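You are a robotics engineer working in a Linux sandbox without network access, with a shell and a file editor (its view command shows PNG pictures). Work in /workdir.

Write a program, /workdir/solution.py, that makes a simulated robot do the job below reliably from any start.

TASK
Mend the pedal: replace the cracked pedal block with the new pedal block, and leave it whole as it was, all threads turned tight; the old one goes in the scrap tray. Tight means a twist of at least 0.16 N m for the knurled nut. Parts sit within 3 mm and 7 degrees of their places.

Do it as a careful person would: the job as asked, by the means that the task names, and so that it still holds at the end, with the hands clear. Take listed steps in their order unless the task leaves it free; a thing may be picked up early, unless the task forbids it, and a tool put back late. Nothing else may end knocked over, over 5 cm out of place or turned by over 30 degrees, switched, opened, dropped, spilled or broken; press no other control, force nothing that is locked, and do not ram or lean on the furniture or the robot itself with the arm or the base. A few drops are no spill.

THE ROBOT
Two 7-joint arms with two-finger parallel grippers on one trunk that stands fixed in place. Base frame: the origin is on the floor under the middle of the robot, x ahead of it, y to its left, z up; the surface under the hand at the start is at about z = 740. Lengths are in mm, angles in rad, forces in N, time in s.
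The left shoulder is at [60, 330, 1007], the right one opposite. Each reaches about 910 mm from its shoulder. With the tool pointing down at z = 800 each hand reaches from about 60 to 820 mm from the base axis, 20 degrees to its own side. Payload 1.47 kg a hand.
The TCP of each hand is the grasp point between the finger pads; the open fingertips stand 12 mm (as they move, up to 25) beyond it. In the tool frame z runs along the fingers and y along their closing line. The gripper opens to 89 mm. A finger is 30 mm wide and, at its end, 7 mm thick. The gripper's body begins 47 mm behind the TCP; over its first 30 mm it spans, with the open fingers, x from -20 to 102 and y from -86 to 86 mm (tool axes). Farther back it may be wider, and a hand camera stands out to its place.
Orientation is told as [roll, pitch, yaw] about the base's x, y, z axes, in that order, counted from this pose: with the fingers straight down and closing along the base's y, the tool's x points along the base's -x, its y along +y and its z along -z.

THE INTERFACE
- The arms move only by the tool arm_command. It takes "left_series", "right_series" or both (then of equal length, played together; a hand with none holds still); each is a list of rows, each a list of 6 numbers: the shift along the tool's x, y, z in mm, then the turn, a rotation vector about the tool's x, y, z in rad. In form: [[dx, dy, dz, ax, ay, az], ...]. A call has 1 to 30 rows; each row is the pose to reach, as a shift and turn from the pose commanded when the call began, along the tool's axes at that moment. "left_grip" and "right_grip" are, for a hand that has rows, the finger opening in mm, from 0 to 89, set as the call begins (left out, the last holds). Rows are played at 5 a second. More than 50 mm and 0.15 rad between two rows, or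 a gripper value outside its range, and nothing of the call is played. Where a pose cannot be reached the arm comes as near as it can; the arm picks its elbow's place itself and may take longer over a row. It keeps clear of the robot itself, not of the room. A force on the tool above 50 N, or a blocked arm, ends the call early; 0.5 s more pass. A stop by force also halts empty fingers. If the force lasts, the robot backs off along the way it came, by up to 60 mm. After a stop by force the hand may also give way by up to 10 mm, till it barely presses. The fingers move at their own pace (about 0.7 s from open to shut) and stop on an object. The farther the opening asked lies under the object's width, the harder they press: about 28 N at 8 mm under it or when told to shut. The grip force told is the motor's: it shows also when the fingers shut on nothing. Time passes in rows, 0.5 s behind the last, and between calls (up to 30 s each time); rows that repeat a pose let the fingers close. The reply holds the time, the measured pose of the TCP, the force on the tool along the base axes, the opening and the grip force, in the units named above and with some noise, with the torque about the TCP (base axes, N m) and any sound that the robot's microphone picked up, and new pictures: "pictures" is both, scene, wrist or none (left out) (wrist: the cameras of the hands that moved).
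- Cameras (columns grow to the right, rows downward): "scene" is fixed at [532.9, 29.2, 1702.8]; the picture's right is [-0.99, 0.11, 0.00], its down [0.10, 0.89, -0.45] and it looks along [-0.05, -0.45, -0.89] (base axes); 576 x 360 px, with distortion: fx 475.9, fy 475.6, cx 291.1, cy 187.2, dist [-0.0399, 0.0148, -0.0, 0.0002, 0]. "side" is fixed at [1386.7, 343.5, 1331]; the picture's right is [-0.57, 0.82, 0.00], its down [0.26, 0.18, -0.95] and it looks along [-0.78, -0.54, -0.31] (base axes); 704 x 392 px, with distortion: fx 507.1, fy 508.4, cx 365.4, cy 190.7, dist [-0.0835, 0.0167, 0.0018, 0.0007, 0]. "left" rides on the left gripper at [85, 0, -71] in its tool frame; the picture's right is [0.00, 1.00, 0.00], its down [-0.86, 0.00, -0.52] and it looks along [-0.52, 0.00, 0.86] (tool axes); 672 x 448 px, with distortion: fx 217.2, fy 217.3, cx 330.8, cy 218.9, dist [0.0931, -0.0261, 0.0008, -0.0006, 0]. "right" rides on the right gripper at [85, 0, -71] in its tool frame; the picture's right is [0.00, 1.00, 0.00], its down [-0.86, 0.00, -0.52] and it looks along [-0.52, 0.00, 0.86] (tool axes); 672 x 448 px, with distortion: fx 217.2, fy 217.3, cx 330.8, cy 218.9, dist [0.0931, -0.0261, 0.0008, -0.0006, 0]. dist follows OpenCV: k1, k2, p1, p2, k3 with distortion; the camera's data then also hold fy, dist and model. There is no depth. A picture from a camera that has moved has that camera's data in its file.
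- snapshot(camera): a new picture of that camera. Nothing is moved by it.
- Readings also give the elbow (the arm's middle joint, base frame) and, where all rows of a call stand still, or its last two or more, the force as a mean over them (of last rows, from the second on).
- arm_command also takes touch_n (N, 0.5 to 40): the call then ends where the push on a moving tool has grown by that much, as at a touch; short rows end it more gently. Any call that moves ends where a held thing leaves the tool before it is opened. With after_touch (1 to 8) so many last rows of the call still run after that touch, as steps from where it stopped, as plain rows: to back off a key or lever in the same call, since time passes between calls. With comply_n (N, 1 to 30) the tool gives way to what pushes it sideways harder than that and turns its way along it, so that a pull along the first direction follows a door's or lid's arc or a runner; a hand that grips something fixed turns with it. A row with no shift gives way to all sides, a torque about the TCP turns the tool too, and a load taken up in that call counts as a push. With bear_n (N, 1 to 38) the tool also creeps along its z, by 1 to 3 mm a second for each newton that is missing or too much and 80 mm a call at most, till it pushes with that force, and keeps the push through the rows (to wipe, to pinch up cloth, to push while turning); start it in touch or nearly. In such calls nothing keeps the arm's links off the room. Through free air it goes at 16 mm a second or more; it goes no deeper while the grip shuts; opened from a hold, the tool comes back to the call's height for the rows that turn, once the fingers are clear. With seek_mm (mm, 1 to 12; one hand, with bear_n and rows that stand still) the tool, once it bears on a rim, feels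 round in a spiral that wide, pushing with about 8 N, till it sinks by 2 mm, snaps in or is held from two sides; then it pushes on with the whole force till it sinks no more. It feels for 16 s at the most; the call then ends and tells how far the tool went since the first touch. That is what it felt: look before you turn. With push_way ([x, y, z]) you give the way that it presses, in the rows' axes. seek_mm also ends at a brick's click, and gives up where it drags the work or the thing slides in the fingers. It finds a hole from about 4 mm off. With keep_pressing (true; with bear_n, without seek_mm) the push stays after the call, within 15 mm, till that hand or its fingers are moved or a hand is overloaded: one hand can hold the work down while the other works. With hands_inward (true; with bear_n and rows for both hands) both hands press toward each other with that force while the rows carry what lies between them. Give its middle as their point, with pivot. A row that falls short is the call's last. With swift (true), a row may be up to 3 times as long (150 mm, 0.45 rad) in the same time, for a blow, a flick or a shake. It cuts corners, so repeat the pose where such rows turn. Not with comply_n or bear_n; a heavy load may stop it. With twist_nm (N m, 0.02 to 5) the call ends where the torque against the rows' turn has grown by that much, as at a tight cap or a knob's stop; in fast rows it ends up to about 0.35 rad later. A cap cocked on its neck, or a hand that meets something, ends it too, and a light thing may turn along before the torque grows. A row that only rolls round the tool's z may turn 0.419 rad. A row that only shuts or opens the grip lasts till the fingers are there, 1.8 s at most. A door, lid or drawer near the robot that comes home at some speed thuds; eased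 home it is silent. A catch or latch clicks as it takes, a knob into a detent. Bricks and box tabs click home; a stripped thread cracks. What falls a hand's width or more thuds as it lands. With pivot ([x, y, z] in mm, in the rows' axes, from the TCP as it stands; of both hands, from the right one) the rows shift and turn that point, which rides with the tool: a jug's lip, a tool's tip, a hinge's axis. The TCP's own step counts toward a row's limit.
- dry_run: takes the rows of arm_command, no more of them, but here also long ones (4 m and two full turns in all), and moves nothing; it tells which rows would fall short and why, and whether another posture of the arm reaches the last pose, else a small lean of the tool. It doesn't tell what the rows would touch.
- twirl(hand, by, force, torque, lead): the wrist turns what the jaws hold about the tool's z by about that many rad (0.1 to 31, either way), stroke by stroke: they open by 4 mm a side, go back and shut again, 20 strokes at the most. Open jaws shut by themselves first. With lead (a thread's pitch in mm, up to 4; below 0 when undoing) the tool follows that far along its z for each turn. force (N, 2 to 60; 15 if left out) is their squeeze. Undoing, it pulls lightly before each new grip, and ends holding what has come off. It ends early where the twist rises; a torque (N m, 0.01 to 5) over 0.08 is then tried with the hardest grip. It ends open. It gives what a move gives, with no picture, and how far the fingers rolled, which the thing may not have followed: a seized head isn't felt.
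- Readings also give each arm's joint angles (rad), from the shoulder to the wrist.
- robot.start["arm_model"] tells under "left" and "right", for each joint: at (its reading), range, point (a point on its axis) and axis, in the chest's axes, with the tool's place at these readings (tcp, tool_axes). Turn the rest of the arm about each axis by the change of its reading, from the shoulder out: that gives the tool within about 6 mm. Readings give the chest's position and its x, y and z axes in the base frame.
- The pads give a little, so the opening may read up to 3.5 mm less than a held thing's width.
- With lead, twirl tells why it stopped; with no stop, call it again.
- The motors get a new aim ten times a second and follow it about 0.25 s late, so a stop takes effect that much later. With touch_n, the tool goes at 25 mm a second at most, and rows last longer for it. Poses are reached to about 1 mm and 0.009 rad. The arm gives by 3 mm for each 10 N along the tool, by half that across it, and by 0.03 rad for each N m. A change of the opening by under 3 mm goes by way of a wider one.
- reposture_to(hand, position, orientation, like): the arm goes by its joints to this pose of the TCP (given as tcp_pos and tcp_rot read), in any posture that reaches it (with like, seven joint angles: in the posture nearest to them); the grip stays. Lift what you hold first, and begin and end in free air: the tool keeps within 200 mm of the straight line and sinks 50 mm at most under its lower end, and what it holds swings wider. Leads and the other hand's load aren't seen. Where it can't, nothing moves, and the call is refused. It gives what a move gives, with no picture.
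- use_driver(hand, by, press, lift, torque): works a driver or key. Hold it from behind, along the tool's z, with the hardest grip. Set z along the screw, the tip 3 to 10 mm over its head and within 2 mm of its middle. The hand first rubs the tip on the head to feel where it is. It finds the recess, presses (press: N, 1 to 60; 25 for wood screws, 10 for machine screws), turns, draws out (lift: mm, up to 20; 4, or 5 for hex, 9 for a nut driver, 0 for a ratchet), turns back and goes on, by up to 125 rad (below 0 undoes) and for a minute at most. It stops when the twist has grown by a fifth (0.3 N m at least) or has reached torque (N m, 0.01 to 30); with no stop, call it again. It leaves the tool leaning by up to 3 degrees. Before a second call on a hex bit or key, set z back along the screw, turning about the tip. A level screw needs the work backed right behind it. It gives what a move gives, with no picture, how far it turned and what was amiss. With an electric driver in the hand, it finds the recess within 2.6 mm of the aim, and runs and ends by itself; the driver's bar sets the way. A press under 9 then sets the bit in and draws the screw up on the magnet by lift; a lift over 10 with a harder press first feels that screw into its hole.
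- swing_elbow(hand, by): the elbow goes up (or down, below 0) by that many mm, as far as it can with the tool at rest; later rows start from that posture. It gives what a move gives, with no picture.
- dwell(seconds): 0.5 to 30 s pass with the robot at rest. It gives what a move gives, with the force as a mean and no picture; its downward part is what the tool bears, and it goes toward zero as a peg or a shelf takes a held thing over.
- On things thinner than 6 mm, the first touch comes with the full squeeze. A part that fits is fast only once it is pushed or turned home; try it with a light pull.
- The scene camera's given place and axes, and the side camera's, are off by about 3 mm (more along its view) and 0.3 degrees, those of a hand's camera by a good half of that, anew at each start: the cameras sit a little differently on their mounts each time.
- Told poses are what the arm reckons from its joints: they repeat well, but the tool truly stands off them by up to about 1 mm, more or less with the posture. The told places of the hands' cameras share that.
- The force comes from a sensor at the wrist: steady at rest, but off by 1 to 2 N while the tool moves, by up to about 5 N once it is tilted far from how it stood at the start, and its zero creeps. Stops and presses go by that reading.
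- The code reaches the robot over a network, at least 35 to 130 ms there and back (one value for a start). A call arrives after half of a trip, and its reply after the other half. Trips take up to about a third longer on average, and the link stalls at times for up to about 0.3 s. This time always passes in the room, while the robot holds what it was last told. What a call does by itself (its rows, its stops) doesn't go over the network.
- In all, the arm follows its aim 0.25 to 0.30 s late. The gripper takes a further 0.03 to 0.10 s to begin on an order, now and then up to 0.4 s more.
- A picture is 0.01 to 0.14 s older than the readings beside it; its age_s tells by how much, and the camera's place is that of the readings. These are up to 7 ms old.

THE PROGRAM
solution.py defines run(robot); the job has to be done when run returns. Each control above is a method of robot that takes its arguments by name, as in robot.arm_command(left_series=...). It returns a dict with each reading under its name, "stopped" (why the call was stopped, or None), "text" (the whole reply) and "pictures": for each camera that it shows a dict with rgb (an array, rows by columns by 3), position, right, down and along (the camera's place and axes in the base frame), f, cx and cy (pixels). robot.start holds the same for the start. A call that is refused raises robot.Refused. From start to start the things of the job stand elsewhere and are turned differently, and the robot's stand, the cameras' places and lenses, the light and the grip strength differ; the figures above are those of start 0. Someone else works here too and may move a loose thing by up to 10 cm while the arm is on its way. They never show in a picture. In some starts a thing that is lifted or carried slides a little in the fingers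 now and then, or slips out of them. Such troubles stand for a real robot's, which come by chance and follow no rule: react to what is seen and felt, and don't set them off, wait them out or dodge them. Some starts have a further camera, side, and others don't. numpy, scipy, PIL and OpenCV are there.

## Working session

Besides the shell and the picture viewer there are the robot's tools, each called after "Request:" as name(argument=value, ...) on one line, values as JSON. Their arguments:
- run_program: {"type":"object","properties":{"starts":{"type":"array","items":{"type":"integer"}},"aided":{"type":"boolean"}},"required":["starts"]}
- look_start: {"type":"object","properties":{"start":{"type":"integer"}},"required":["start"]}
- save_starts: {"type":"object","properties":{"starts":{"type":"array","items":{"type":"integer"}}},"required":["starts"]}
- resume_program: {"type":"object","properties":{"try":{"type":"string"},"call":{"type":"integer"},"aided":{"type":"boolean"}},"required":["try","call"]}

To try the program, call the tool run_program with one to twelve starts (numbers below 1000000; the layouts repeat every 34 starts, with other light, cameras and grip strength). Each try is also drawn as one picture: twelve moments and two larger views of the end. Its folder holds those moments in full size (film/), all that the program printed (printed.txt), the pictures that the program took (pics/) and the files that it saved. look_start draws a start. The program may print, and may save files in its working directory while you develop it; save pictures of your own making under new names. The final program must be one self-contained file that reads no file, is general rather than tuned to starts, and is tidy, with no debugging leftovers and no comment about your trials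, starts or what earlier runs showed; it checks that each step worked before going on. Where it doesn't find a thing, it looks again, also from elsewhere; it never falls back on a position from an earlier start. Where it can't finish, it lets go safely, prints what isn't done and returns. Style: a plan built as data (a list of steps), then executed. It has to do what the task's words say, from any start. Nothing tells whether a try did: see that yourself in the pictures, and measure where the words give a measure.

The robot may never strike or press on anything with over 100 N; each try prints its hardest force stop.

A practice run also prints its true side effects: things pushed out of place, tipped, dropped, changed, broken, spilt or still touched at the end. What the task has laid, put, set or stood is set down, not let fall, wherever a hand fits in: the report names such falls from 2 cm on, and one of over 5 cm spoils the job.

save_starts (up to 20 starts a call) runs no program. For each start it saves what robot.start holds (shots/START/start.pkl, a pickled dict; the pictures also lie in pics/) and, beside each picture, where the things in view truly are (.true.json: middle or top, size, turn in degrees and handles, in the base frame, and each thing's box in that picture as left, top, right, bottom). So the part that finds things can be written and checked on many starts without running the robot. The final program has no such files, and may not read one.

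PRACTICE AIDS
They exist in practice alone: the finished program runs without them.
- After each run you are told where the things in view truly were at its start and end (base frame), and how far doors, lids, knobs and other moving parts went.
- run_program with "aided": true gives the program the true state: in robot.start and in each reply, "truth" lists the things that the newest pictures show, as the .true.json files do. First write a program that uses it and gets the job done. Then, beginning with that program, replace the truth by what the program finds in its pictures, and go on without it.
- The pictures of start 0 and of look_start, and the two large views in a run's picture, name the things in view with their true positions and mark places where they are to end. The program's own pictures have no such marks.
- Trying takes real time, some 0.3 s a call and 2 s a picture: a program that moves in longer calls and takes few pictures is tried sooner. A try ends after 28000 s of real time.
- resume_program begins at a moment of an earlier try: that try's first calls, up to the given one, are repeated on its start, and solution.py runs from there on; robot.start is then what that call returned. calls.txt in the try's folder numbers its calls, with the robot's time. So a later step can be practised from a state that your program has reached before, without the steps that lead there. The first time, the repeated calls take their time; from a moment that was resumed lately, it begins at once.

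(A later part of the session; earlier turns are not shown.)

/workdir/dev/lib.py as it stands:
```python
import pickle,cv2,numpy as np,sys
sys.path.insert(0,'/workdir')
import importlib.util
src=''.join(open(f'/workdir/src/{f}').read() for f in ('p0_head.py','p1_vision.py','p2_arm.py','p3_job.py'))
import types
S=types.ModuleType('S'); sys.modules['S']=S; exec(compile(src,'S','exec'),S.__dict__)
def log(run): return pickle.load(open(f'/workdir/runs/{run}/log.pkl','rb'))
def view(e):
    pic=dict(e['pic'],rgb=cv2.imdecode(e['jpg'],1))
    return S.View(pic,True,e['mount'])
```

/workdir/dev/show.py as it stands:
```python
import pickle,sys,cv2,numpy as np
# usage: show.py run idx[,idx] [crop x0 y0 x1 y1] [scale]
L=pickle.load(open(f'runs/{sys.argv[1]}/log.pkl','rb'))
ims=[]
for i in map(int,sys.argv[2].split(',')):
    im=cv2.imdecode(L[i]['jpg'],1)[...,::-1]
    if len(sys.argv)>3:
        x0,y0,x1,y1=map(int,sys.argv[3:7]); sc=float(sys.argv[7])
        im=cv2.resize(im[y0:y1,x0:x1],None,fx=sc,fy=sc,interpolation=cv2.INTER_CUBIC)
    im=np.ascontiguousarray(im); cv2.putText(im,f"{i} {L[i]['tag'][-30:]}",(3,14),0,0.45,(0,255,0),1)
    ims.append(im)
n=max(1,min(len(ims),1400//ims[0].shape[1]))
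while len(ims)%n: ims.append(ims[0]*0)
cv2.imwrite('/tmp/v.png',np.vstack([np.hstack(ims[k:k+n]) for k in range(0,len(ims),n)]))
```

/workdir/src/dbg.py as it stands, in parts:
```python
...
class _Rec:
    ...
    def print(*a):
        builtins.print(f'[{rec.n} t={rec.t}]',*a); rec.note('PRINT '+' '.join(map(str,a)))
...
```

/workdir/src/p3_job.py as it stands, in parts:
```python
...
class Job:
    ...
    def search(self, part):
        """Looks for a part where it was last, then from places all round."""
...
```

```bash
cd /workdir && sed -n 122,215p runs/015_start125/trace.txt | grep -v "travel\.\|pick_up" | sed 's/ r=\[[^]]*\]//' | sed 's/STOP stopped in row/STOP/; s/the force on the tool changed by as much as was asked; the commanded pose now lies//' | cut -c1-400
```

```text
127 PIC12 put_on.fetch.set_aside.look held pedal block off(tool)=[-1.   0.4 -0. ] tilt=1
128 t=263.1 put_on.fetch.set_aside.set_down.lower {} rows=14 p=[678.0, 247.3, 825.3] F=[-0.1, 0.0, -0.6] w=23.9 gf=28.1 q7=0.007
129 t=265.5 put_on.fetch.set_aside.set_down.feel_down {'touch_n': 3.0} rows=10 p=[678.6, 247.7, 809.5] F=[-0.3, 0.0, 0.4] w=23.9 gf=28.1 q7=0.005 STOP 9 (left hand):  on the row's line, as far along as the tool got
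130 t=266.4 put_on.fetch.set_aside.set_down.let_go.grip {'left_grip': 37.0} rows=1 p=[678.5, 247.7, 809.5] F=[-0.4, -0.2, 0.0] w=37.2 gf=0.0 q7=0.005
131 t=267.8 put_on.fetch.set_aside.set_down.let_go {} rows=4 p=[678.1, 247.6, 847.7] F=[-0.3, 0.1, -0.1] w=37.2 gf=0.0 q7=0.007
145 PIC16 put_on.slide_on.bring_over_seat held pedal block off(tool)=[ 0.8 -0.6 15.2] tilt=7
146 t=286.3 put_on.slide_on.bring_over_seat.lower {} rows=2 p=[640.9, 19.2, 954.7] F=[-1.3, 0.6, 5.1] w=23.9 gf=27.2 q7=1.243
147 t=287.5 put_on.slide_on.feel_down {'touch_n': 3.0} rows=15 p=[640.7, 19.1, 954.7] F=[-0.4, -0.1, 0.4] w=23.9 gf=28.0 q7=1.244 STOP 3 (left hand):  on the row's line, as far along as the tool got
148 t=296.6 put_on.slide_on {'bear_n': 6, 'seek_mm': 5} rows=2 p=[639.7, 18.1, 937.8] F=[0.0, 0.1, 0.1] w=23.9 gf=28.0 q7=1.23 STOP 2 (left hand): it sank and bears again, or is held from two sides; the commanded pose is now the measured one TEXT t: 296.6
left_tcp_pos: [639.7, 18.1, 937.8]
left_tcp_rot: [0.021, -0.023, -2.363]
left_force: [0.0, 0.1, 0.1]
left_mean force: [-1.1, -0.11, 4.24]
left_wrist_torque: [0.03, -0.01, 0.01]
left_gripper_width: 23.9
left_finger_force: 28.0
left_joint angles: [0.529, 0.696, -0.072, 1.14, 0.079, 1.295, 1.23]
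left_elbow: [259.2, 218.0, 1197.9]
right_tcp_pos: [280.0, -329.3, 1160.4]
right_tcp_rot: [0.002, 
149 t=297.7 put_on.slide_on.feel_down {'touch_n': 5.0} rows=21 p=[639.7, 18.1, 937.8] F=[0.1, -0.3, 0.4] w=23.9 gf=28.4 q7=1.23 STOP 3 (left hand):  on the row's line, as far along as the tool got
150 t=314.9 put_on.slide_on {'bear_n': 6, 'seek_mm': 5} rows=2 p=[641.2, 19.6, 937.8] F=[-6.3, -2.2, 5.1] w=23.9 gf=28.1 q7=1.206 TEXT t: 314.9
left_tcp_pos: [641.2, 19.6, 937.8]
left_tcp_rot: [0.012, -0.04, -2.381]
left_force: [-6.3, -2.2, 5.1]
left_mean force: [-0.68, 0.25, 5.3]
left_wrist_torque: [-0.14, 0.5, -0.01]
left_gripper_width: 23.9
left_finger_force: 28.1
left_joint angles: [0.513, 0.721, -0.063, 1.098, 0.087, 1.328, 1.206]
left_elbow: [263.9, 219.1, 1192.9]
right_tcp_pos: [279.6, -329.4, 1160.5]
right_tcp_rot: [0.002
151 t=316.1 put_on.slide_on.feel_down {'touch_n': 7.0} rows=21 p=[640.5, 19.4, 936.5] F=[-0.1, 0.1, -1.9] w=23.9 gf=28.1 q7=1.211 STOP 3 (left hand):  on the row's line, as far along as the tool got
152 t=326.2 put_on.slide_on {'bear_n': 6, 'seek_mm': 5} rows=2 p=[640.3, 20.3, 930.2] F=[0.5, 0.2, -0.1] w=23.9 gf=28.2 q7=1.206 STOP 2 (left hand): it sank and bears again, or is held from two sides; the commanded pose is now the measured one TEXT t: 326.2
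left_tcp_pos: [640.3, 20.3, 930.2]
left_tcp_rot: [0.037, -0.038, -2.374]
left_force: [0.5, 0.2, -0.1]
left_mean force: [-0.25, 1.06, 4.51]
left_wrist_torque: [-0.06, 0.08, 0.0]
left_gripper_width: 23.9
left_finger_force: 28.2
left_joint angles: [0.513, 0.686, -0.061, 1.182, 0.093, 1.255, 1.206]
left_elbow: [258.9, 221.9, 1200.9]
right_tcp_pos: [279.9, -329.2, 1160.4]
right_tcp_rot: [0.002
153 t=327.7 put_on.slide_on.feel_down {'touch_n': 5.0} rows=24 p=[640.4, 20.4, 929.9] F=[0.8, -0.2, -0.4] w=23.9 gf=27.9 q7=1.206 STOP 5 (left hand):  on the row's line, as far along as the tool got
154 t=344.9 put_on.slide_on {'bear_n': 6, 'seek_mm': 5} rows=2 p=[641.4, 22.1, 918.1] F=[0.1, -0.8, 4.9] w=23.9 gf=28.5 q7=1.206 TEXT t: 344.9
left_tcp_pos: [641.4, 22.1, 918.1]
left_tcp_rot: [0.035, -0.054, -2.361]
left_force: [0.1, -0.8, 4.9]
left_mean force: [0.77, 0.55, 4.48]
left_wrist_torque: [-0.22, 0.17, 0.01]
left_gripper_width: 23.9
left_finger_force: 28.5
left_joint angles: [0.503, 0.698, -0.058, 1.194, 0.106, 1.236, 1.206]
left_elbow: [261.9, 222.0, 1197.9]
right_tcp_pos: [279.8, -329.3, 1160.4]
right_tcp_rot: [0.002
155 t=346.2 put_on.slide_on.feel_down {'touch_n': 5.0} rows=24 p=[641.4, 22.3, 917.3] F=[2.1, -1.0, -0.9] w=23.9 gf=28.1 q7=1.206 STOP 4 (left hand):  on the row's line, as far along as the tool got
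156 t=363.4 put_on.slide_on {'bear_n': 6, 'seek_mm': 5} rows=2 p=[643.5, 20.3, 904.6] F=[9.0, 7.1, 2.9] w=23.9 gf=27.8 q7=1.189 TEXT t: 363.4
left_tcp_pos: [643.5, 20.3, 904.6]
left_tcp_rot: [-0.008, -0.052, -2.393]
left_force: [9.0, 7.1, 2.9]
left_mean force: [0.46, 0.48, 4.29]
left_wrist_torque: [-0.22, 0.3, -0.01]
left_gripper_width: 23.9
left_finger_force: 27.8
left_joint angles: [0.506, 0.77, -0.058, 1.105, 0.089, 1.297, 1.189]
left_elbow: [273.0, 216.0, 1181.0]
right_tcp_pos: [280.1, -329.1, 1160.4]
right_tcp_rot: [0.002,
PRINT put on the new block: the new block doesn't go down on the rods
```

```bash
cd /workdir && grep -v "^left_\|^right_" runs/015_start125/trace.txt | awk '$1+0>=112 && $1+0<=146 || $1+0>=157 && $1+0<=215' | sed 's/STOP stopped in row/STOP/; s/the force on the tool changed by as much as was asked; the commanded pose now lies//; s/put_on\.//' | cut -c1-200
```

```text
112 t=238.8 scrap.set_down.let_go.grip {'left_grip': 37.0} rows=1 p=[598.7, 120.6, 810.5] r=[0.01, -0.003, -3.011] F=[-0.3, 0.2, -0.1] w=37.2 gf=0.1 q7=0.49
113 t=240.1 scrap.set_down.let_go {} rows=4 p=[598.4, 120.7, 848.4] r=[0.01, -0.003, -3.011] F=[-0.2, 0.0, -0.4] w=37.2 gf=0.0 q7=0.492
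114 t=241.5 fetch.pick_up.travel.rise {} rows=4 p=[598.5, 119.9, 925.7] r=[0.01, -0.003, -3.011] F=[-0.2, -0.2, -0.3] w=37.2 gf=0.1 q7=0.496
115 t=242.9 fetch.pick_up.travel.sweep.roll {'left_grip': 38.0} rows=4 p=[598.3, 119.8, 926.1] r=[0.003, 0.009, 1.796] F=[-0.3, 0.0, -0.3] w=37.2 gf=0.0 q7=-0.92
116 t=244.7 fetch.pick_up.travel.sweep {'left_grip': 38.0} rows=5 p=[778.5, 89.7, 926.1] r=[-0.007, 0.452, 1.8] F=[-0.1, 0.0, 0.2] w=37.2 gf=0.1 q7=-1.145
117 PIC9 fetch.pick_up.look
118 t=247.3 fetch.pick_up.lower {} rows=6 p=[779.1, 89.2, 865.0] r=[-0.007, 0.45, 1.808] F=[-0.6, 0.0, -0.1] w=37.2 gf=0.0 q7=-1.182
119 PIC10 fetch.pick_up.look
120 t=248.9 fetch.pick_up.lower {} rows=1 p=[779.3, 89.1, 864.6] r=[-0.007, 0.45, 1.808] F=[-0.3, -0.2, -0.1] w=37.2 gf=0.1 q7=-1.182
121 t=251.8 fetch.pick_up.lower {'touch_n': 6} rows=12 p=[778.4, 88.8, 809.1] r=[-0.005, 0.45, 1.808] F=[-0.3, -0.1, -0.1] w=37.2 gf=0.1 q7=-1.215
122 t=252.8 fetch.pick_up.grip {'left_grip': 0.0} rows=1 p=[778.4, 88.8, 809.1] r=[-0.005, 0.45, 1.808] F=[-0.1, -0.1, 0.1] w=23.9 gf=27.8 q7=-1.215
123 PIC11 fetch.pick_up.take_hold
124 t=254.0 fetch.pick_up {} rows=3 p=[779.5, 88.9, 829.4] r=[-0.005, 0.45, 1.808] F=[-0.5, -0.3, -1.0] w=23.9 gf=27.9 q7=-1.203
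125 t=256.6 fetch.set_aside.travel.rise {} rows=8 p=[778.2, 89.4, 969.0] r=[-0.042, 0.478, 1.789] F=[-0.4, -0.2, -0.9] w=23.9 gf=28.4 q7=-1.134
126 t=259.3 fetch.set_aside.travel.sweep {} rows=10 p=[678.1, 247.3, 970.4] r=[-0.009, 0.452, 3.0] F=[-0.1, 0.0, -0.6] w=23.9 gf=27.6 q7=-0.007
127 PIC12 fetch.set_aside.look held pedal block off(tool)=[-1.   0.4 -0. ] tilt=1
128 t=263.1 fetch.set_aside.set_down.lower {} rows=14 p=[678.0, 247.3, 825.3] r=[-0.007, 0.452, 3.009] F=[-0.1, 0.0, -0.6] w=23.9 gf=28.1 q7=0.007
129 t=265.5 fetch.set_aside.set_down.feel_down {'touch_n': 3.0} rows=10 p=[678.6, 247.7, 809.5] r=[-0.009, 0.452, 3.009] F=[-0.3, 0.0, 0.4] w=23.9 gf=28.1 q7=0.005 STOP 9 (left hand):  on the row's li
130 t=266.4 fetch.set_aside.set_down.let_go.grip {'left_grip': 37.0} rows=1 p=[678.5, 247.7, 809.5] r=[-0.009, 0.452, 3.009] F=[-0.4, -0.2, 0.0] w=37.2 gf=0.0 q7=0.005
131 t=267.8 fetch.set_aside.set_down.let_go {} rows=4 p=[678.1, 247.6, 847.7] r=[-0.009, 0.452, 3.009] F=[-0.3, 0.1, -0.1] w=37.2 gf=0.0 q7=0.007
132 t=269.2 fetch.pick_up.travel.rise {} rows=4 p=[678.4, 247.8, 924.9] r=[-0.009, 0.45, 3.009] F=[-0.2, -0.4, -0.2] w=37.2 gf=0.1 q7=0.007
133 t=270.7 fetch.pick_up.travel.sweep {'left_grip': 38.0} rows=4 p=[689.5, 246.5, 925.8] r=[0.003, -0.004, 3.011] F=[-0.2, 0.0, -0.4] w=37.2 gf=0.0 q7=-0.007
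134 PIC13 fetch.pick_up.look
135 t=273.3 fetch.pick_up.lower {} rows=6 p=[689.3, 246.3, 862.2] r=[0.003, -0.002, 3.011] F=[0.5, -0.1, -0.3] w=37.2 gf=0.0 q7=-0.007
136 PIC14 fetch.pick_up.look
137 t=274.9 fetch.pick_up.lower {} rows=1 p=[689.4, 246.6, 862.1] r=[0.003, -0.002, 3.011] F=[0.0, -0.2, -0.3] w=37.2 gf=0.0 q7=-0.007
138 t=277.8 fetch.pick_up.lower {'touch_n': 6} rows=12 p=[689.5, 246.4, 807.2] r=[0.003, -0.004, 3.011] F=[-0.1, -0.1, -0.1] w=37.2 gf=0.1 q7=-0.007
139 t=279.0 fetch.pick_up.grip {'left_grip': 0.0} rows=1 p=[689.5, 246.5, 807.2] r=[0.003, -0.004, 3.012] F=[-0.1, 0.1, 0.2] w=23.9 gf=27.6 q7=-0.007
140 PIC15 fetch.pick_up.take_hold
141 t=280.2 fetch.pick_up {} rows=3 p=[689.6, 246.7, 827.2] r=[0.003, -0.004, 3.012] F=[-0.1, -0.2, -0.7] w=23.9 gf=27.7 q7=-0.007
142 t=282.4 slide_on.bring_over_seat.travel.rise {} rows=8 p=[688.9, 246.8, 967.9] r=[0.003, -0.004, 3.011] F=[0.0, -0.1, -1.1] w=23.9 gf=27.8 q7=-0.003
143 t=283.5 slide_on.bring_over_seat.travel.sweep.roll {} rows=3 p=[688.9, 246.1, 967.3] r=[0.001, 0.0, -2.365] F=[-0.3, -0.4, -0.7] w=23.9 gf=27.9 q7=0.862
144 t=285.3 slide_on.bring_over_seat.travel.sweep {} rows=6 p=[641.9, 19.4, 969.3] r=[0.003, 0.0, -2.361] F=[0.8, 0.5, -0.4] w=23.9 gf=28.2 q7=1.246
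145 PIC16 slide_on.bring_over_seat held pedal block off(tool)=[ 0.8 -0.6 15.2] tilt=7
146 t=286.3 slide_on.bring_over_seat.lower {} rows=2 p=[640.9, 19.2, 954.7] r=[0.005, -0.002, -2.361] F=[-1.3, 0.6, 5.1] w=23.9 gf=27.2 q7=1.243
157 t=365.3 fetch.set_aside.travel.rise {} rows=4 p=[637.6, 11.9, 963.5] r=[-0.014, -0.052, -2.402] F=[-0.3, -0.3, -1.1] w=23.9 gf=27.9 q7=1.206
158 t=366.7 fetch.set_aside.travel.sweep.roll {} rows=4 p=[637.7, 12.5, 964.0] r=[0.051, -0.019, 2.511] F=[0.0, -0.3, -0.6] w=23.9 gf=27.9 q7=-0.099
159 t=368.5 fetch.set_aside.travel.sweep {} rows=6 p=[688.9, 244.3, 968.2] r=[0.007, -0.005, 2.505] F=[0.0, -1.1, -1.1] w=23.9 gf=27.8 q7=-0.471
160 PIC17 fetch.set_aside.look held pedal block off(tool)=[-0.   0.3 15.1] tilt=5
161 t=372.2 fetch.set_aside.set_down.lower {} rows=14 p=[689.1, 244.8, 823.1] r=[0.005, -0.007, 2.506] F=[-0.2, -0.2, -0.7] w=23.9 gf=27.9 q7=-0.457
162 t=373.3 fetch.set_aside.set_down.feel_down {'touch_n': 3.0} rows=10 p=[689.1, 244.8, 822.8] r=[0.006, -0.005, 2.506] F=[-0.2, -0.4, -0.3] w=23.9 gf=28.3 q7=-0.459 STOP 3 (left hand):  on the row's
163 t=374.2 fetch.set_aside.set_down.let_go.grip {'left_grip': 37.0} rows=1 p=[689.1, 244.8, 822.8] r=[0.006, -0.005, 2.506] F=[0.2, -0.3, -0.4] w=37.2 gf=0.1 q7=-0.459
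164 t=375.6 fetch.set_aside.set_down.let_go {} rows=4 p=[689.4, 245.5, 861.3] r=[0.006, -0.005, 2.506] F=[0.0, -0.4, -0.5] w=37.2 gf=0.1 q7=-0.463
165 t=377.2 fetch.pick_up.travel.rise {} rows=4 p=[688.8, 244.7, 926.1] r=[0.006, -0.005, 2.506] F=[-0.1, -0.5, -0.7] w=37.2 gf=0.0 q7=-0.466
166 t=377.9 fetch.pick_up.travel.sweep {'left_grip': 38.0} rows=1 p=[688.8, 244.5, 925.9] r=[-0.004, -0.005, 2.506] F=[0.1, -0.4, -0.5] w=37.2 gf=0.0 q7=-0.461
167 PIC18 fetch.pick_up.look
168 t=380.5 fetch.pick_up.lower {} rows=6 p=[690.3, 242.7, 862.2] r=[-0.002, 0.002, 2.489] F=[-0.3, -0.3, -0.5] w=37.2 gf=0.0 q7=-0.473
169 PIC19 fetch.pick_up.look
170 t=382.0 fetch.pick_up.lower {} rows=1 p=[690.1, 242.5, 861.8] r=[-0.002, 0.002, 2.526] F=[-0.2, -0.2, -0.5] w=37.2 gf=0.0 q7=-0.44
171 t=384.7 fetch.pick_up.lower {'touch_n': 6} rows=11 p=[689.9, 242.8, 806.4] r=[-0.002, 0.002, 2.526] F=[-0.5, -0.1, -0.3] w=37.2 gf=0.0 q7=-0.435
172 t=385.7 fetch.pick_up.grip {'left_grip': 0.0} rows=1 p=[690.0, 242.8, 806.5] r=[-0.002, 0.002, 2.526] F=[-0.3, 0.0, 0.1] w=23.9 gf=28.2 q7=-0.435
173 PIC20 fetch.pick_up.take_hold
174 t=386.9 fetch.pick_up {} rows=3 p=[690.1, 242.7, 826.5] r=[0.0, 0.002, 2.526] F=[-0.1, -0.1, -1.1] w=23.9 gf=28.1 q7=-0.436
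175 t=389.1 slide_on.bring_over_seat.travel.rise {} rows=8 p=[690.0, 242.8, 967.2] r=[0.0, 0.0, 2.524] F=[-0.2, -0.3, -1.1] w=23.9 gf=27.5 q7=-0.447
176 t=390.4 slide_on.bring_over_seat.travel.sweep.roll {} rows=4 p=[690.4, 242.9, 967.7] r=[-0.005, -0.002, -2.356] F=[-0.1, -0.4, -1.0] w=23.9 gf=27.8 q7=0.887
177 t=392.4 slide_on.bring_over_seat.travel.sweep {} rows=6 p=[641.6, 17.3, 966.8] r=[-0.005, -0.002, -2.36] F=[-0.5, -0.3, -1.4] w=23.9 gf=27.0 q7=1.258
178 PIC21 slide_on.bring_over_seat held pedal block off(tool)=[-1.3  0.   4.4] tilt=0
179 t=393.5 slide_on.bring_over_seat.lower {} rows=2 p=[641.6, 18.1, 948.9] r=[-0.005, 0.0, -2.358] F=[0.1, -0.3, -0.9] w=23.9 gf=28.2 q7=1.26
180 t=396.3 slide_on.feel_down {'touch_n': 3.0} rows=11 p=[642.0, 18.5, 932.5] r=[-0.005, 0.0, -2.358] F=[0.0, -0.1, -0.6] w=23.9 gf=27.7 q7=1.258
181 t=400.7 slide_on.feel_down {'touch_n': 5.0} rows=19 p=[641.4, 18.7, 866.7] r=[-0.005, 0.0, -2.358] F=[0.1, -0.4, -0.7] w=23.9 gf=27.9 q7=1.257
182 t=402.8 slide_on.feel_down {'touch_n': 5.0} rows=12 p=[641.9, 18.6, 861.2] r=[-0.005, 0.002, -2.358] F=[-0.4, 0.0, 0.5] w=23.9 gf=28.0 q7=1.255 STOP 8 (left hand):  on the row's line, as far along
183 t=406.8 slide_on {'bear_n': 6, 'seek_mm': 5} rows=2 p=[640.6, 19.3, 861.0] r=[0.005, 0.007, -2.356] F=[0.7, -0.9, 0.2] w=23.9 gf=27.9 q7=1.258 STOP 2 (left hand): it sank and bears again, or is he
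184 t=408.1 slide_on.feel_down {'touch_n': 5.0} rows=8 p=[640.6, 19.3, 861.0] r=[0.005, 0.007, -2.356] F=[0.2, -0.3, 0.4] w=23.9 gf=27.5 q7=1.258 STOP 4 (left hand):  on the row's line, as far along a
185 t=419.0 slide_on {'bear_n': 6, 'seek_mm': 5} rows=2 p=[640.6, 19.3, 861.0] r=[0.003, 0.009, -2.353] F=[1.2, -0.9, -0.2] w=23.9 gf=28.1 q7=1.264 STOP 2 (left hand): it sank and bears again, or is h
186 t=421.3 fetch.set_aside.travel.rise {} rows=6 p=[640.3, 19.5, 967.6] r=[0.003, 0.009, -2.353] F=[-0.3, -0.3, -1.0] w=23.9 gf=27.6 q7=1.265
187 t=422.6 fetch.set_aside.travel.sweep.roll {} rows=4 p=[640.7, 20.3, 968.0] r=[-0.005, 0.007, 2.511] F=[-0.4, -0.4, -0.9] w=23.9 gf=27.9 q7=-0.086
188 t=424.7 fetch.set_aside.travel.sweep {} rows=6 p=[687.8, 246.9, 967.5] r=[-0.007, 0.005, 2.51] F=[-0.4, -0.3, -0.8] w=23.9 gf=28.4 q7=-0.463
189 PIC22 fetch.set_aside.look held pedal block off(tool)=[-0.8  0.1  7.1] tilt=0
190 t=428.5 fetch.set_aside.set_down.lower {} rows=14 p=[687.7, 246.2, 822.6] r=[-0.007, 0.005, 2.51] F=[0.2, -0.2, -0.9] w=23.9 gf=27.2 q7=-0.449
191 t=430.2 fetch.set_aside.set_down.feel_down {'touch_n': 3.0} rows=10 p=[687.6, 246.1, 813.2] r=[0.002, 0.005, 2.51] F=[0.0, -0.5, -0.1] w=23.9 gf=27.6 q7=-0.454 STOP 6 (left hand):  on the row's li
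192 t=431.1 fetch.set_aside.set_down.let_go.grip {'left_grip': 37.0} rows=1 p=[687.6, 246.1, 813.1] r=[0.002, 0.005, 2.51] F=[-0.3, -0.3, -0.3] w=37.2 gf=0.1 q7=-0.454
193 t=432.5 fetch.set_aside.set_down.let_go {} rows=4 p=[687.8, 245.8, 851.0] r=[0.002, 0.005, 2.51] F=[0.0, -0.3, -0.4] w=37.2 gf=0.1 q7=-0.457
194 t=434.0 fetch.pick_up.travel.rise {} rows=4 p=[688.0, 245.5, 926.0] r=[0.002, 0.005, 2.51] F=[-0.2, 0.1, -0.7] w=37.2 gf=0.1 q7=-0.463
195 t=434.7 fetch.pick_up.travel.sweep {'left_grip': 38.0} rows=1 p=[689.0, 245.2, 926.9] r=[0.0, -0.004, 2.51] F=[0.0, -0.1, -0.6] w=37.2 gf=0.0 q7=-0.459
196 PIC23 fetch.pick_up.look
197 t=437.2 fetch.pick_up.lower {} rows=6 p=[688.7, 245.7, 862.0] r=[0.0, -0.004, 2.51] F=[-0.1, -0.5, -0.4] w=37.2 gf=0.0 q7=-0.454
198 PIC24 fetch.pick_up.look
199 t=438.8 fetch.pick_up.lower {} rows=1 p=[688.3, 245.8, 861.9] r=[0.0, -0.004, 2.51] F=[-0.3, -0.4, -0.5] w=37.2 gf=0.1 q7=-0.454
200 t=441.5 fetch.pick_up.lower {'touch_n': 6} rows=11 p=[687.7, 245.8, 806.9] r=[0.0, -0.003, 2.518] F=[-0.4, -0.4, -0.2] w=37.2 gf=0.0 q7=-0.44
201 t=442.5 fetch.pick_up.grip {'left_grip': 0.0} rows=1 p=[687.7, 245.8, 807.1] r=[0.0, -0.003, 2.518] F=[-0.4, -0.6, 0.0] w=23.9 gf=28.4 q7=-0.44
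202 PIC25 fetch.pick_up.take_hold
203 t=443.7 fetch.pick_up {} rows=3 p=[687.9, 245.4, 827.2] r=[0.0, -0.003, 2.518] F=[-0.3, -0.1, -1.1] w=23.9 gf=27.8 q7=-0.442
204 t=445.9 slide_on.bring_over_seat.travel.rise {} rows=8 p=[686.7, 245.0, 967.7] r=[0.002, -0.003, 2.518] F=[-0.5, -0.4, -1.1] w=23.9 gf=28.1 q7=-0.452
205 t=447.2 slide_on.bring_over_seat.travel.sweep.roll {} rows=4 p=[687.4, 245.5, 967.8] r=[-0.002, -0.002, -2.367] F=[-0.3, 0.0, -1.5] w=23.9 gf=28.4 q7=0.874
206 t=449.1 slide_on.bring_over_seat.travel.sweep {} rows=6 p=[640.3, 18.0, 967.8] r=[0.002, 0.0, -2.359] F=[-0.1, -0.3, -1.1] w=23.9 gf=27.8 q7=1.26
207 PIC26 slide_on.bring_over_seat held pedal block off(tool)=[-1.3  0.4 -0.2] tilt=0
208 t=450.1 slide_on.bring_over_seat.lower {} rows=2 p=[641.0, 18.5, 950.0] r=[0.004, 0.0, -2.362] F=[-0.5, -0.2, -0.6] w=23.9 gf=27.4 q7=1.258
209 t=453.1 slide_on.feel_down {'touch_n': 3.0} rows=12 p=[641.0, 18.8, 932.6] r=[0.002, 0.0, -2.362] F=[-0.2, -0.4, -0.9] w=23.9 gf=28.6 q7=1.258
210 t=457.4 slide_on.feel_down {'touch_n': 5.0} rows=19 p=[641.2, 19.1, 866.9] r=[0.002, 0.0, -2.362] F=[0.1, 0.2, -0.7] w=23.9 gf=27.6 q7=1.255
211 t=460.0 slide_on.feel_down {'touch_n': 5.0} rows=12 p=[641.5, 18.7, 857.1] r=[0.004, 0.0, -2.362] F=[0.4, 0.5, -0.3] w=23.9 gf=28.1 q7=1.255 STOP 10 (left hand):  on the row's line, as far along a
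212 t=460.9 slide_on.let_go.grip {'left_grip': 35.0} rows=1 p=[641.2, 18.5, 856.8] r=[-0.002, 0.0, -2.361] F=[0.0, 0.0, -0.7] w=35.3 gf=0.1 q7=1.257
213 t=462.3 slide_on.let_go {} rows=4 p=[641.2, 18.7, 895.7] r=[-0.002, 0.0, -2.361] F=[0.0, -0.2, -0.8] w=35.3 gf=0.0 q7=1.257
214 t=463.2 fetch.pick_up.travel.rise {} rows=2 p=[641.1, 18.6, 925.8] r=[-0.002, 0.0, -2.361] F=[0.0, -0.2, -0.8] w=35.3 gf=0.1 q7=1.258
215 t=464.6 fetch.pick_up.travel.sweep {'left_grip': 31.2} rows=4 p=[606.1, -77.6, 925.4] r=[-0.002, -0.001, -2.771] F=[-0.5, 0.3, -0.8] w=31.3 gf=0.0 q7=1.025
```

```bash
cd /workdir && grep -h " held " runs/01[125]_*/trace.txt /dev/null | wc -l; for f in runs/01[125]_*/trace.txt; do grep " held " $f | python -c "
import sys,re
import numpy as np
for l in sys.stdin:
    m=re.search(r'off\(tool\)=\[([^\]]*)\] tilt=(\d+)',l)
    v=np.array(m.group(1).split(),float)
    if np.abs(v).max()>2.2 or int(m.group(2))>2: print('$f'[5:-10],l.strip()[:150])
"; done
```

```text
194
012_start73 124 PIC4 scrap.look held cracked pedal block off(tool)=[ 0.6 -0.9  9.1] tilt=1
012_start73 127 PIC5 scrap.look held cracked pedal block off(tool)=[ 0.6 -0.4  8.5] tilt=1
012_start79 163 PIC12 put_on_block.slide_on.bring_over_seat held pedal block off(tool)=[0.5 0.4 2.4] tilt=1
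012_start79 196 PIC16 put_on_block.slide_on.bring_over_seat held pedal block off(tool)=[0.5 0.2 2.4] tilt=1
012_start91 168 PIC12 put_on_block.slide_on.bring_over_seat held pedal block off(tool)=[-0.4 -0.   3.7] tilt=0
012_start91 199 PIC16 put_on_block.slide_on.bring_over_seat held pedal block off(tool)=[-0.7  0.5  3.6] tilt=0
015_start121 175 PIC20 put_on_nut.start_thread.bring_over_seat held knurled nut off(tool)=[ 1.3  0.3 -2.6] tilt=0
015_start121 212 PIC24 put_on_nut.start_thread.bring_over_seat held knurled nut off(tool)=[ 2.   1.2 -2.6] tilt=0
015_start125 46 PIC4 take_off_nut.put_by.set_aside.look held knurled nut off(tool)=[ 0.  -0.4  2.8] tilt=0
015_start125 93 PIC6 take_off_plate.put_by.set_aside.look held pedal end plate off(tool)=[-0.9 -0.5  3.2] tilt=0
015_start125 145 PIC16 put_on.slide_on.bring_over_seat held pedal block off(tool)=[ 0.8 -0.6 15.2] tilt=7
015_start81 48 PIC4 take_off_nut.put_by.set_aside.look held knurled nut off(tool)=[ 2.4 -1.6 -2.4] tilt=1
015_start81 169 PIC20 put_on.slide_on.bring_over_seat held pedal end plate off(tool)=[-0.9 -0.3 -2.3] tilt=0Traceback (most recent call last):
  File "<string>", line 6, in <module>
    v=np.array(m.group(1).split(),float)
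               ^^^^^^^
AttributeError: 'NoneType' object has no attribute 'group'
Traceback (most recent call last):
  File "<string>", line 6, in <module>
    v=np.array(m.group(1).split(),float)
               ^^^^^^^
AttributeError: 'NoneType' object has no attribute 'group'
Traceback (most recent call last):
  File "<string>", line 6, in <module>
    v=np.array(m.group(1).split(),float)
               ^^^^^^^
AttributeError: 'NoneType' object has no attribute 'group'
Traceback (most recent call last):
  File "<string>", line 6, in <module>
    v=np.array(m.group(1).split(),float)
               ^^^^^^^
AttributeError: 'NoneType' object has no attribute 'group'
Traceback (most recent call last):
  File "<string>", line 6, in <module>
    v=np.array(m.group(1).split(),float)
               ^^^^^^^
AttributeError: 'NoneType' object has no attribute 'group'
Traceback (most recent call last):
  File "<string>", line 6, in <module>
    v=np.array(m.group(1).split(),float)
               ^^^^^^^
AttributeError: 'NoneType' object has no attribute 'group'
```

```bash
cd /workdir && for d in runs/015_* runs/012_*; do echo "$d gf=$(grep -m1 "unscrew.grip\|take_off_nut.*grip.*'left_grip': 0.0\|take_off_nut.*grip.*'right_grip': 0.0" $d/trace.txt | sed 's/.*gf=\([0-9.]*\).*/\1/') $(grep "tighten {" $d/trace.txt | sed "s/.*'torque': \([0-9.]*\).*w=\([0-9.]*\).*q7=[-0-9.]*\(.\{0,5\}\).*rolled=\(.*\)/\1:\3:\4/" | tr '\n' ' ' | cut -c1-150)"; done; grep -h TIGHT runs/015_*/printed.txt | cut -d' ' -f3-
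```

```text
runs/015_start103 gf=27.6 0.22: STOP:0.192 0.22: STOP:0.349 
runs/015_start105 gf=24.5 0.22: STOP:0.297 0.22: STOP:0.175 
runs/015_start106 gf=24.9 0.22: STOP:0.367 0.22: STOP:0.175 
runs/015_start108 gf=27.6 0.22: STOP:0.297 0.22: STOP:0.017 
runs/015_start110 gf=26.7 0.22: STOP:0.035 0.22: STOP:0.192 
runs/015_start111 gf=27.7 0.22: STOP:0.192 0.22: STOP:0.035 
runs/015_start112 gf=22.4 0.22: STOP:0.175 0.22: fing:1.292 0.22: fing:1.292 0.22: STOP:0.646 
runs/015_start113 gf=28.0 
runs/015_start114 gf=27.6 0.22: STOP:0.524 0.22: STOP:0.175 
runs/015_start121 gf=19.9 0.22: fing:1.292 0.22: fing:1.292 0.22: fing:1.292 0.2: fing:1.292 0.19: fing:1.292 0.19: fing:1.292 0.22: fing:1.292 0.22: fing:1.292 0.22: fing:1.29
runs/015_start125 gf=27.7 0.22: STOP:0.035 0.22: STOP:0.471 
runs/015_start81 gf=28.1 0.22: STOP:0.175 0.22: STOP:0.454 
runs/012_start68 gf=23.8 0.22: fing:1.292 0.22: fing:1.292 0.22: fing:1.292 0.2: fing:1.292 0.19: fing:1.292 0.19: fing:1.292 0.22: fing:1.292 0.22: fing:1.292 0.22: fing:1.29
runs/012_start69 gf=27.8 0.22: STOP:0.541 0.22: STOP:0.471 
runs/012_start70 gf=28.3 
runs/012_start73 gf=27.7 
runs/012_start75 gf=28.1 0.22: STOP:0.384 0.22: STOP:0.524 
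runs/012_start79 gf=28.1 
runs/012_start80 gf=21.3 
runs/012_start81 gf=28.2 
runs/012_start82 gf=28.1 0.22: STOP:0.471 0.22: fing:1.292 0.22: fing:1.292 0.22: fing:1.292 0.2: fing:1.292 0.19: fing:1.292 0.19: fing:1.292 0.22: fing:1.292 0.22: fing:1.29
runs/012_start89 gf=28.1 
runs/012_start91 gf=26.1 
runs/012_start99 gf=28.0 0.22: STOP:0.175 0.22: STOP:0.524 
TIGHT first nut 12.0 12.0 rolled 0.10 -0.06 -0.11 True
TIGHT second nut 11.0 10.0 rolled 0.13 -0.02 -0.04 True
TIGHT first nut 45.0 44.0 rolled 0.07 -0.04 -0.03 True
TIGHT second nut 41.0 41.0 rolled 0.13 0.0 0.0 True
TIGHT first nut 7.0 7.0 rolled 0.15 -0.05 0.0 True
TIGHT second nut -6.0 -6.0 rolled 0.01 0.02 -0.07 True
TIGHT first nut -12.0 -12.0 rolled 0.01 -0.04 -0.1 True
TIGHT second nut 148.0 148.0 rolled 0.01 0.02 -0.11 True
TIGHT first nut -106.0 -106.0 rolled 0.36 0.05 -0.02 True
TIGHT second nut -148.0 -148.0 rolled 0.03 -0.02 -0.12 True
TIGHT first nut -69.0 -69.0 rolled 0.00 0.06 -0.05 True
TIGHT second nut -5.0 -6.0 rolled 0.42 0.02 0.18 False
TIGHT first nut 150.0 150.0 rolled 0.09 -0.04 -0.01 True
TIGHT second nut -111.0 -112.0 rolled 0.02 0.02 -0.05 True
TIGHT first nut 160.0 160.0 rolled 0.01 0.06 -0.07 True
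TIGHT second nut 3.0 3.0 rolled 0.01 0.03 -0.08 True
TIGHT first nut 5.0 5.0 rolled 0.21 -0.01 -0.08 True
TIGHT second nut -1.0 -1.0 rolled 0.33 0.02 0.0 True
TIGHT first nut 25.0 25.0 rolled 0.00 0.04 -0.04 True
TIGHT second nut 2.0 2.0 rolled 0.01 0.01 -0.08 True
TIGHT first nut 54.0 54.0 rolled 0.01 0.01 -0.07 True
TIGHT second nut 4.0 3.0 rolled 0.21 -0.05 -0.02 True
```

```bash
cd /workdir && grep -v "^left_\|^right_" runs/015_start113/trace.txt | awk '$1+0>=116 && $1+0<=136' | cut -c1-190; python - <<'E'
import sys; sys.path.insert(0,'dev')
from lib import *
L=log('015_start113')
for i,e in enumerate(L):
    if e['n']>120: print(i,e['n'],e['tag'][-30:],[t for t in e['truth'] if t['name']=='pedal block'][:2]) if i<16 else None
L=log('012_start81')
for i,e in enumerate(L):
    x=[t for t in e['truth'] if t.get('tilt',0)>20]
    if x: print(i,e['n'],x); break
E
ls runs/015_start113; python dev/show.py 015_start113 12,13,14,15
```

```text
116 t=245.9 put_on.fetch.pick_up.travel.sweep {'left_grip': 38.0} rows=7 p=[594.6, 156.2, 924.2] r=[0.005, 0.002, 1.353] F=[-0.3, -0.6, 0.5] w=37.2 gf=0.0 q7=-1.384
117 PIC9 put_on.fetch.pick_up.look
118 t=248.6 put_on.fetch.pick_up.lower {} rows=6 p=[593.1, 155.5, 860.0] r=[0.005, 0.0, 1.361] F=[0.0, 0.0, 0.6] w=37.2 gf=0.1 q7=-1.349
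119 PIC10 put_on.fetch.pick_up.look
120 t=250.1 put_on.fetch.pick_up.lower {} rows=1 p=[593.0, 155.5, 860.4] r=[0.005, 0.0, 1.361] F=[-0.2, -0.5, 0.4] w=37.2 gf=0.1 q7=-1.349
121 t=252.3 put_on.fetch.pick_up.lower {'touch_n': 6} rows=8 p=[592.6, 156.0, 822.3] r=[0.005, 0.0, 1.361] F=[-0.2, 0.3, 0.8] w=37.2 gf=0.0 q7=-1.332
122 t=253.4 put_on.fetch.pick_up.grip {'left_grip': 0.0} rows=1 p=[592.9, 156.0, 823.2] r=[0.005, 0.0, 1.361] F=[-0.3, 0.0, 0.7] w=24.1 gf=28.1 q7=-1.332
123 PIC11 put_on.fetch.pick_up.take_hold
124 t=254.7 put_on.fetch.pick_up {} rows=3 p=[593.2, 155.3, 843.3] r=[0.005, 0.0, 1.361] F=[0.0, 0.1, 0.2] w=24.1 gf=27.9 q7=-1.34
125 t=257.0 put_on.fetch.set_aside.travel.rise {} rows=8 p=[593.3, 155.8, 940.1] r=[0.0, 0.001, 1.363] F=[-0.6, 0.1, 0.1] w=0.0 gf=21.1 q7=-1.377 STOP stopped in row 7 (left hand): the held 
126 t=258.6 put_on.fetch.pick_up.search.hover_to_see.travel {} rows=1 p=[592.5, 155.5, 956.5] r=[0.0, 0.001, 1.362] F=[-0.1, 0.2, 0.7] w=0.0 gf=21.1 q7=-1.382
127 t=260.7 put_on.fetch.pick_up.search.hover_to_see.travel.sweep.roll {} rows=4 p=[592.7, 155.1, 957.6] r=[0.002, 0.0, 2.822] F=[-0.4, -0.1, 0.6] w=0.0 gf=21.3 q7=0.035
128 t=261.5 put_on.fetch.pick_up.search.hover_to_see.travel.sweep {} rows=1 p=[554.4, 168.1, 958.5] r=[0.002, 0.002, 2.822] F=[-0.3, 0.2, 0.5] w=0.0 gf=20.7 q7=0.019
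129 PIC12 put_on.fetch.pick_up.search.hover_to_see.look
130 t=263.6 put_on.fetch.pick_up.search.hover_to_see.travel.sweep {} rows=4 p=[495.0, 273.9, 959.0] r=[-0.002, -0.002, 3.018] F=[-0.3, 0.1, 0.3] w=0.0 gf=21.3 q7=-0.002
131 PIC13 put_on.fetch.pick_up.search.hover_to_see.look
132 t=265.8 put_on.fetch.pick_up.search.hover_to_see.travel.sweep {} rows=5 p=[444.9, 116.7, 958.6] r=[-0.005, 0.002, 2.637] F=[0.0, -0.3, 0.5] w=0.0 gf=21.1 q7=-0.014
133 PIC14 put_on.fetch.pick_up.search.hover_to_see.look
134 t=267.7 put_on.fetch.pick_up.search.hover_to_see.travel.sweep {} rows=3 p=[522.5, 96.6, 958.9] r=[-0.002, -0.002, 2.671] F=[-0.3, -0.1, 0.3] w=0.0 gf=20.9 q7=0.033
135 PIC15 put_on.fetch.pick_up.search.hover_to_see.look
136 t=269.3 put_on.fetch.pick_up.search.hover_to_see.travel.sweep {} rows=2 p=[555.1, 167.9, 958.7] r=[0.004, 0.0, 2.82] F=[0.0, -0.1, 0.8] w=0.0 gf=21.5 q7=0.019
11 123 put_on.fetch.pick_up.take_hold [{'name': 'pedal block', 'centre': [582.0, 101.0, 826.0], 'size': [24.0, 24.0, 72.0], 'yaw': -135.0, 'tilt': 0, 'foot_top_z': [790.0, 862.0]}, {'name': 'pedal block', 'centre': [593.0, 155.0, 776.0], 'size': [24.0, 24.0, 72.0], 'yaw': -12.0, 'tilt': 0, 'foot_top_z': [740.0, 812.0]}]
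12 129 ck_up.search.hover_to_see.look [{'name': 'pedal block', 'centre': [582.0, 101.0, 826.0], 'size': [24.0, 24.0, 72.0], 'yaw': -135.0, 'tilt': 0, 'foot_top_z': [790.0, 862.0]}, {'name': 'pedal block', 'centre': [641.0, 197.0, 752.0], 'size': [24.0, 24.0, 72.0], 'yaw': -49.0, 'tilt': 90, 'foot_top_z': [740.0, 764.0]}]
13 131 ck_up.search.hover_to_see.look [{'name': 'pedal block', 'centre': [582.0, 101.0, 826.0], 'size': [24.0, 24.0, 72.0], 'yaw': -135.0, 'tilt': 0, 'foot_top_z': [790.0, 862.0]}, {'name': 'pedal block', 'centre': [641.0, 197.0, 752.0], 'size': [24.0, 24.0, 72.0], 'yaw': -49.0, 'tilt': 90, 'foot_top_z': [740.0, 764.0]}]
14 133 ck_up.search.hover_to_see.look [{'name': 'pedal block', 'centre': [582.0, 101.0, 826.0], 'size': [24.0, 24.0, 72.0], 'yaw': -135.0, 'tilt': 0, 'foot_top_z': [790.0, 862.0]}, {'name': 'pedal block', 'centre': [641.0, 197.0, 752.0], 'size': [24.0, 24.0, 72.0], 'yaw': -49.0, 'tilt': 90, 'foot_top_z': [740.0, 764.0]}]
15 135 ck_up.search.hover_to_see.look [{'name': 'pedal block', 'centre': [582.0, 101.0, 826.0], 'size': [24.0, 24.0, 72.0], 'yaw': -135.0, 'tilt': 0, 'foot_top_z': [790.0, 862.0]}, {'name': 'pedal block', 'centre': [641.0, 197.0, 752.0], 'size': [24.0, 24.0, 72.0], 'yaw': -49.0, 'tilt': 90, 'foot_top_z': [740.0, 764.0]}]
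calls.txt
film
film.png
log.pkl
pics
printed.txt
solution.py
trace.txt
```

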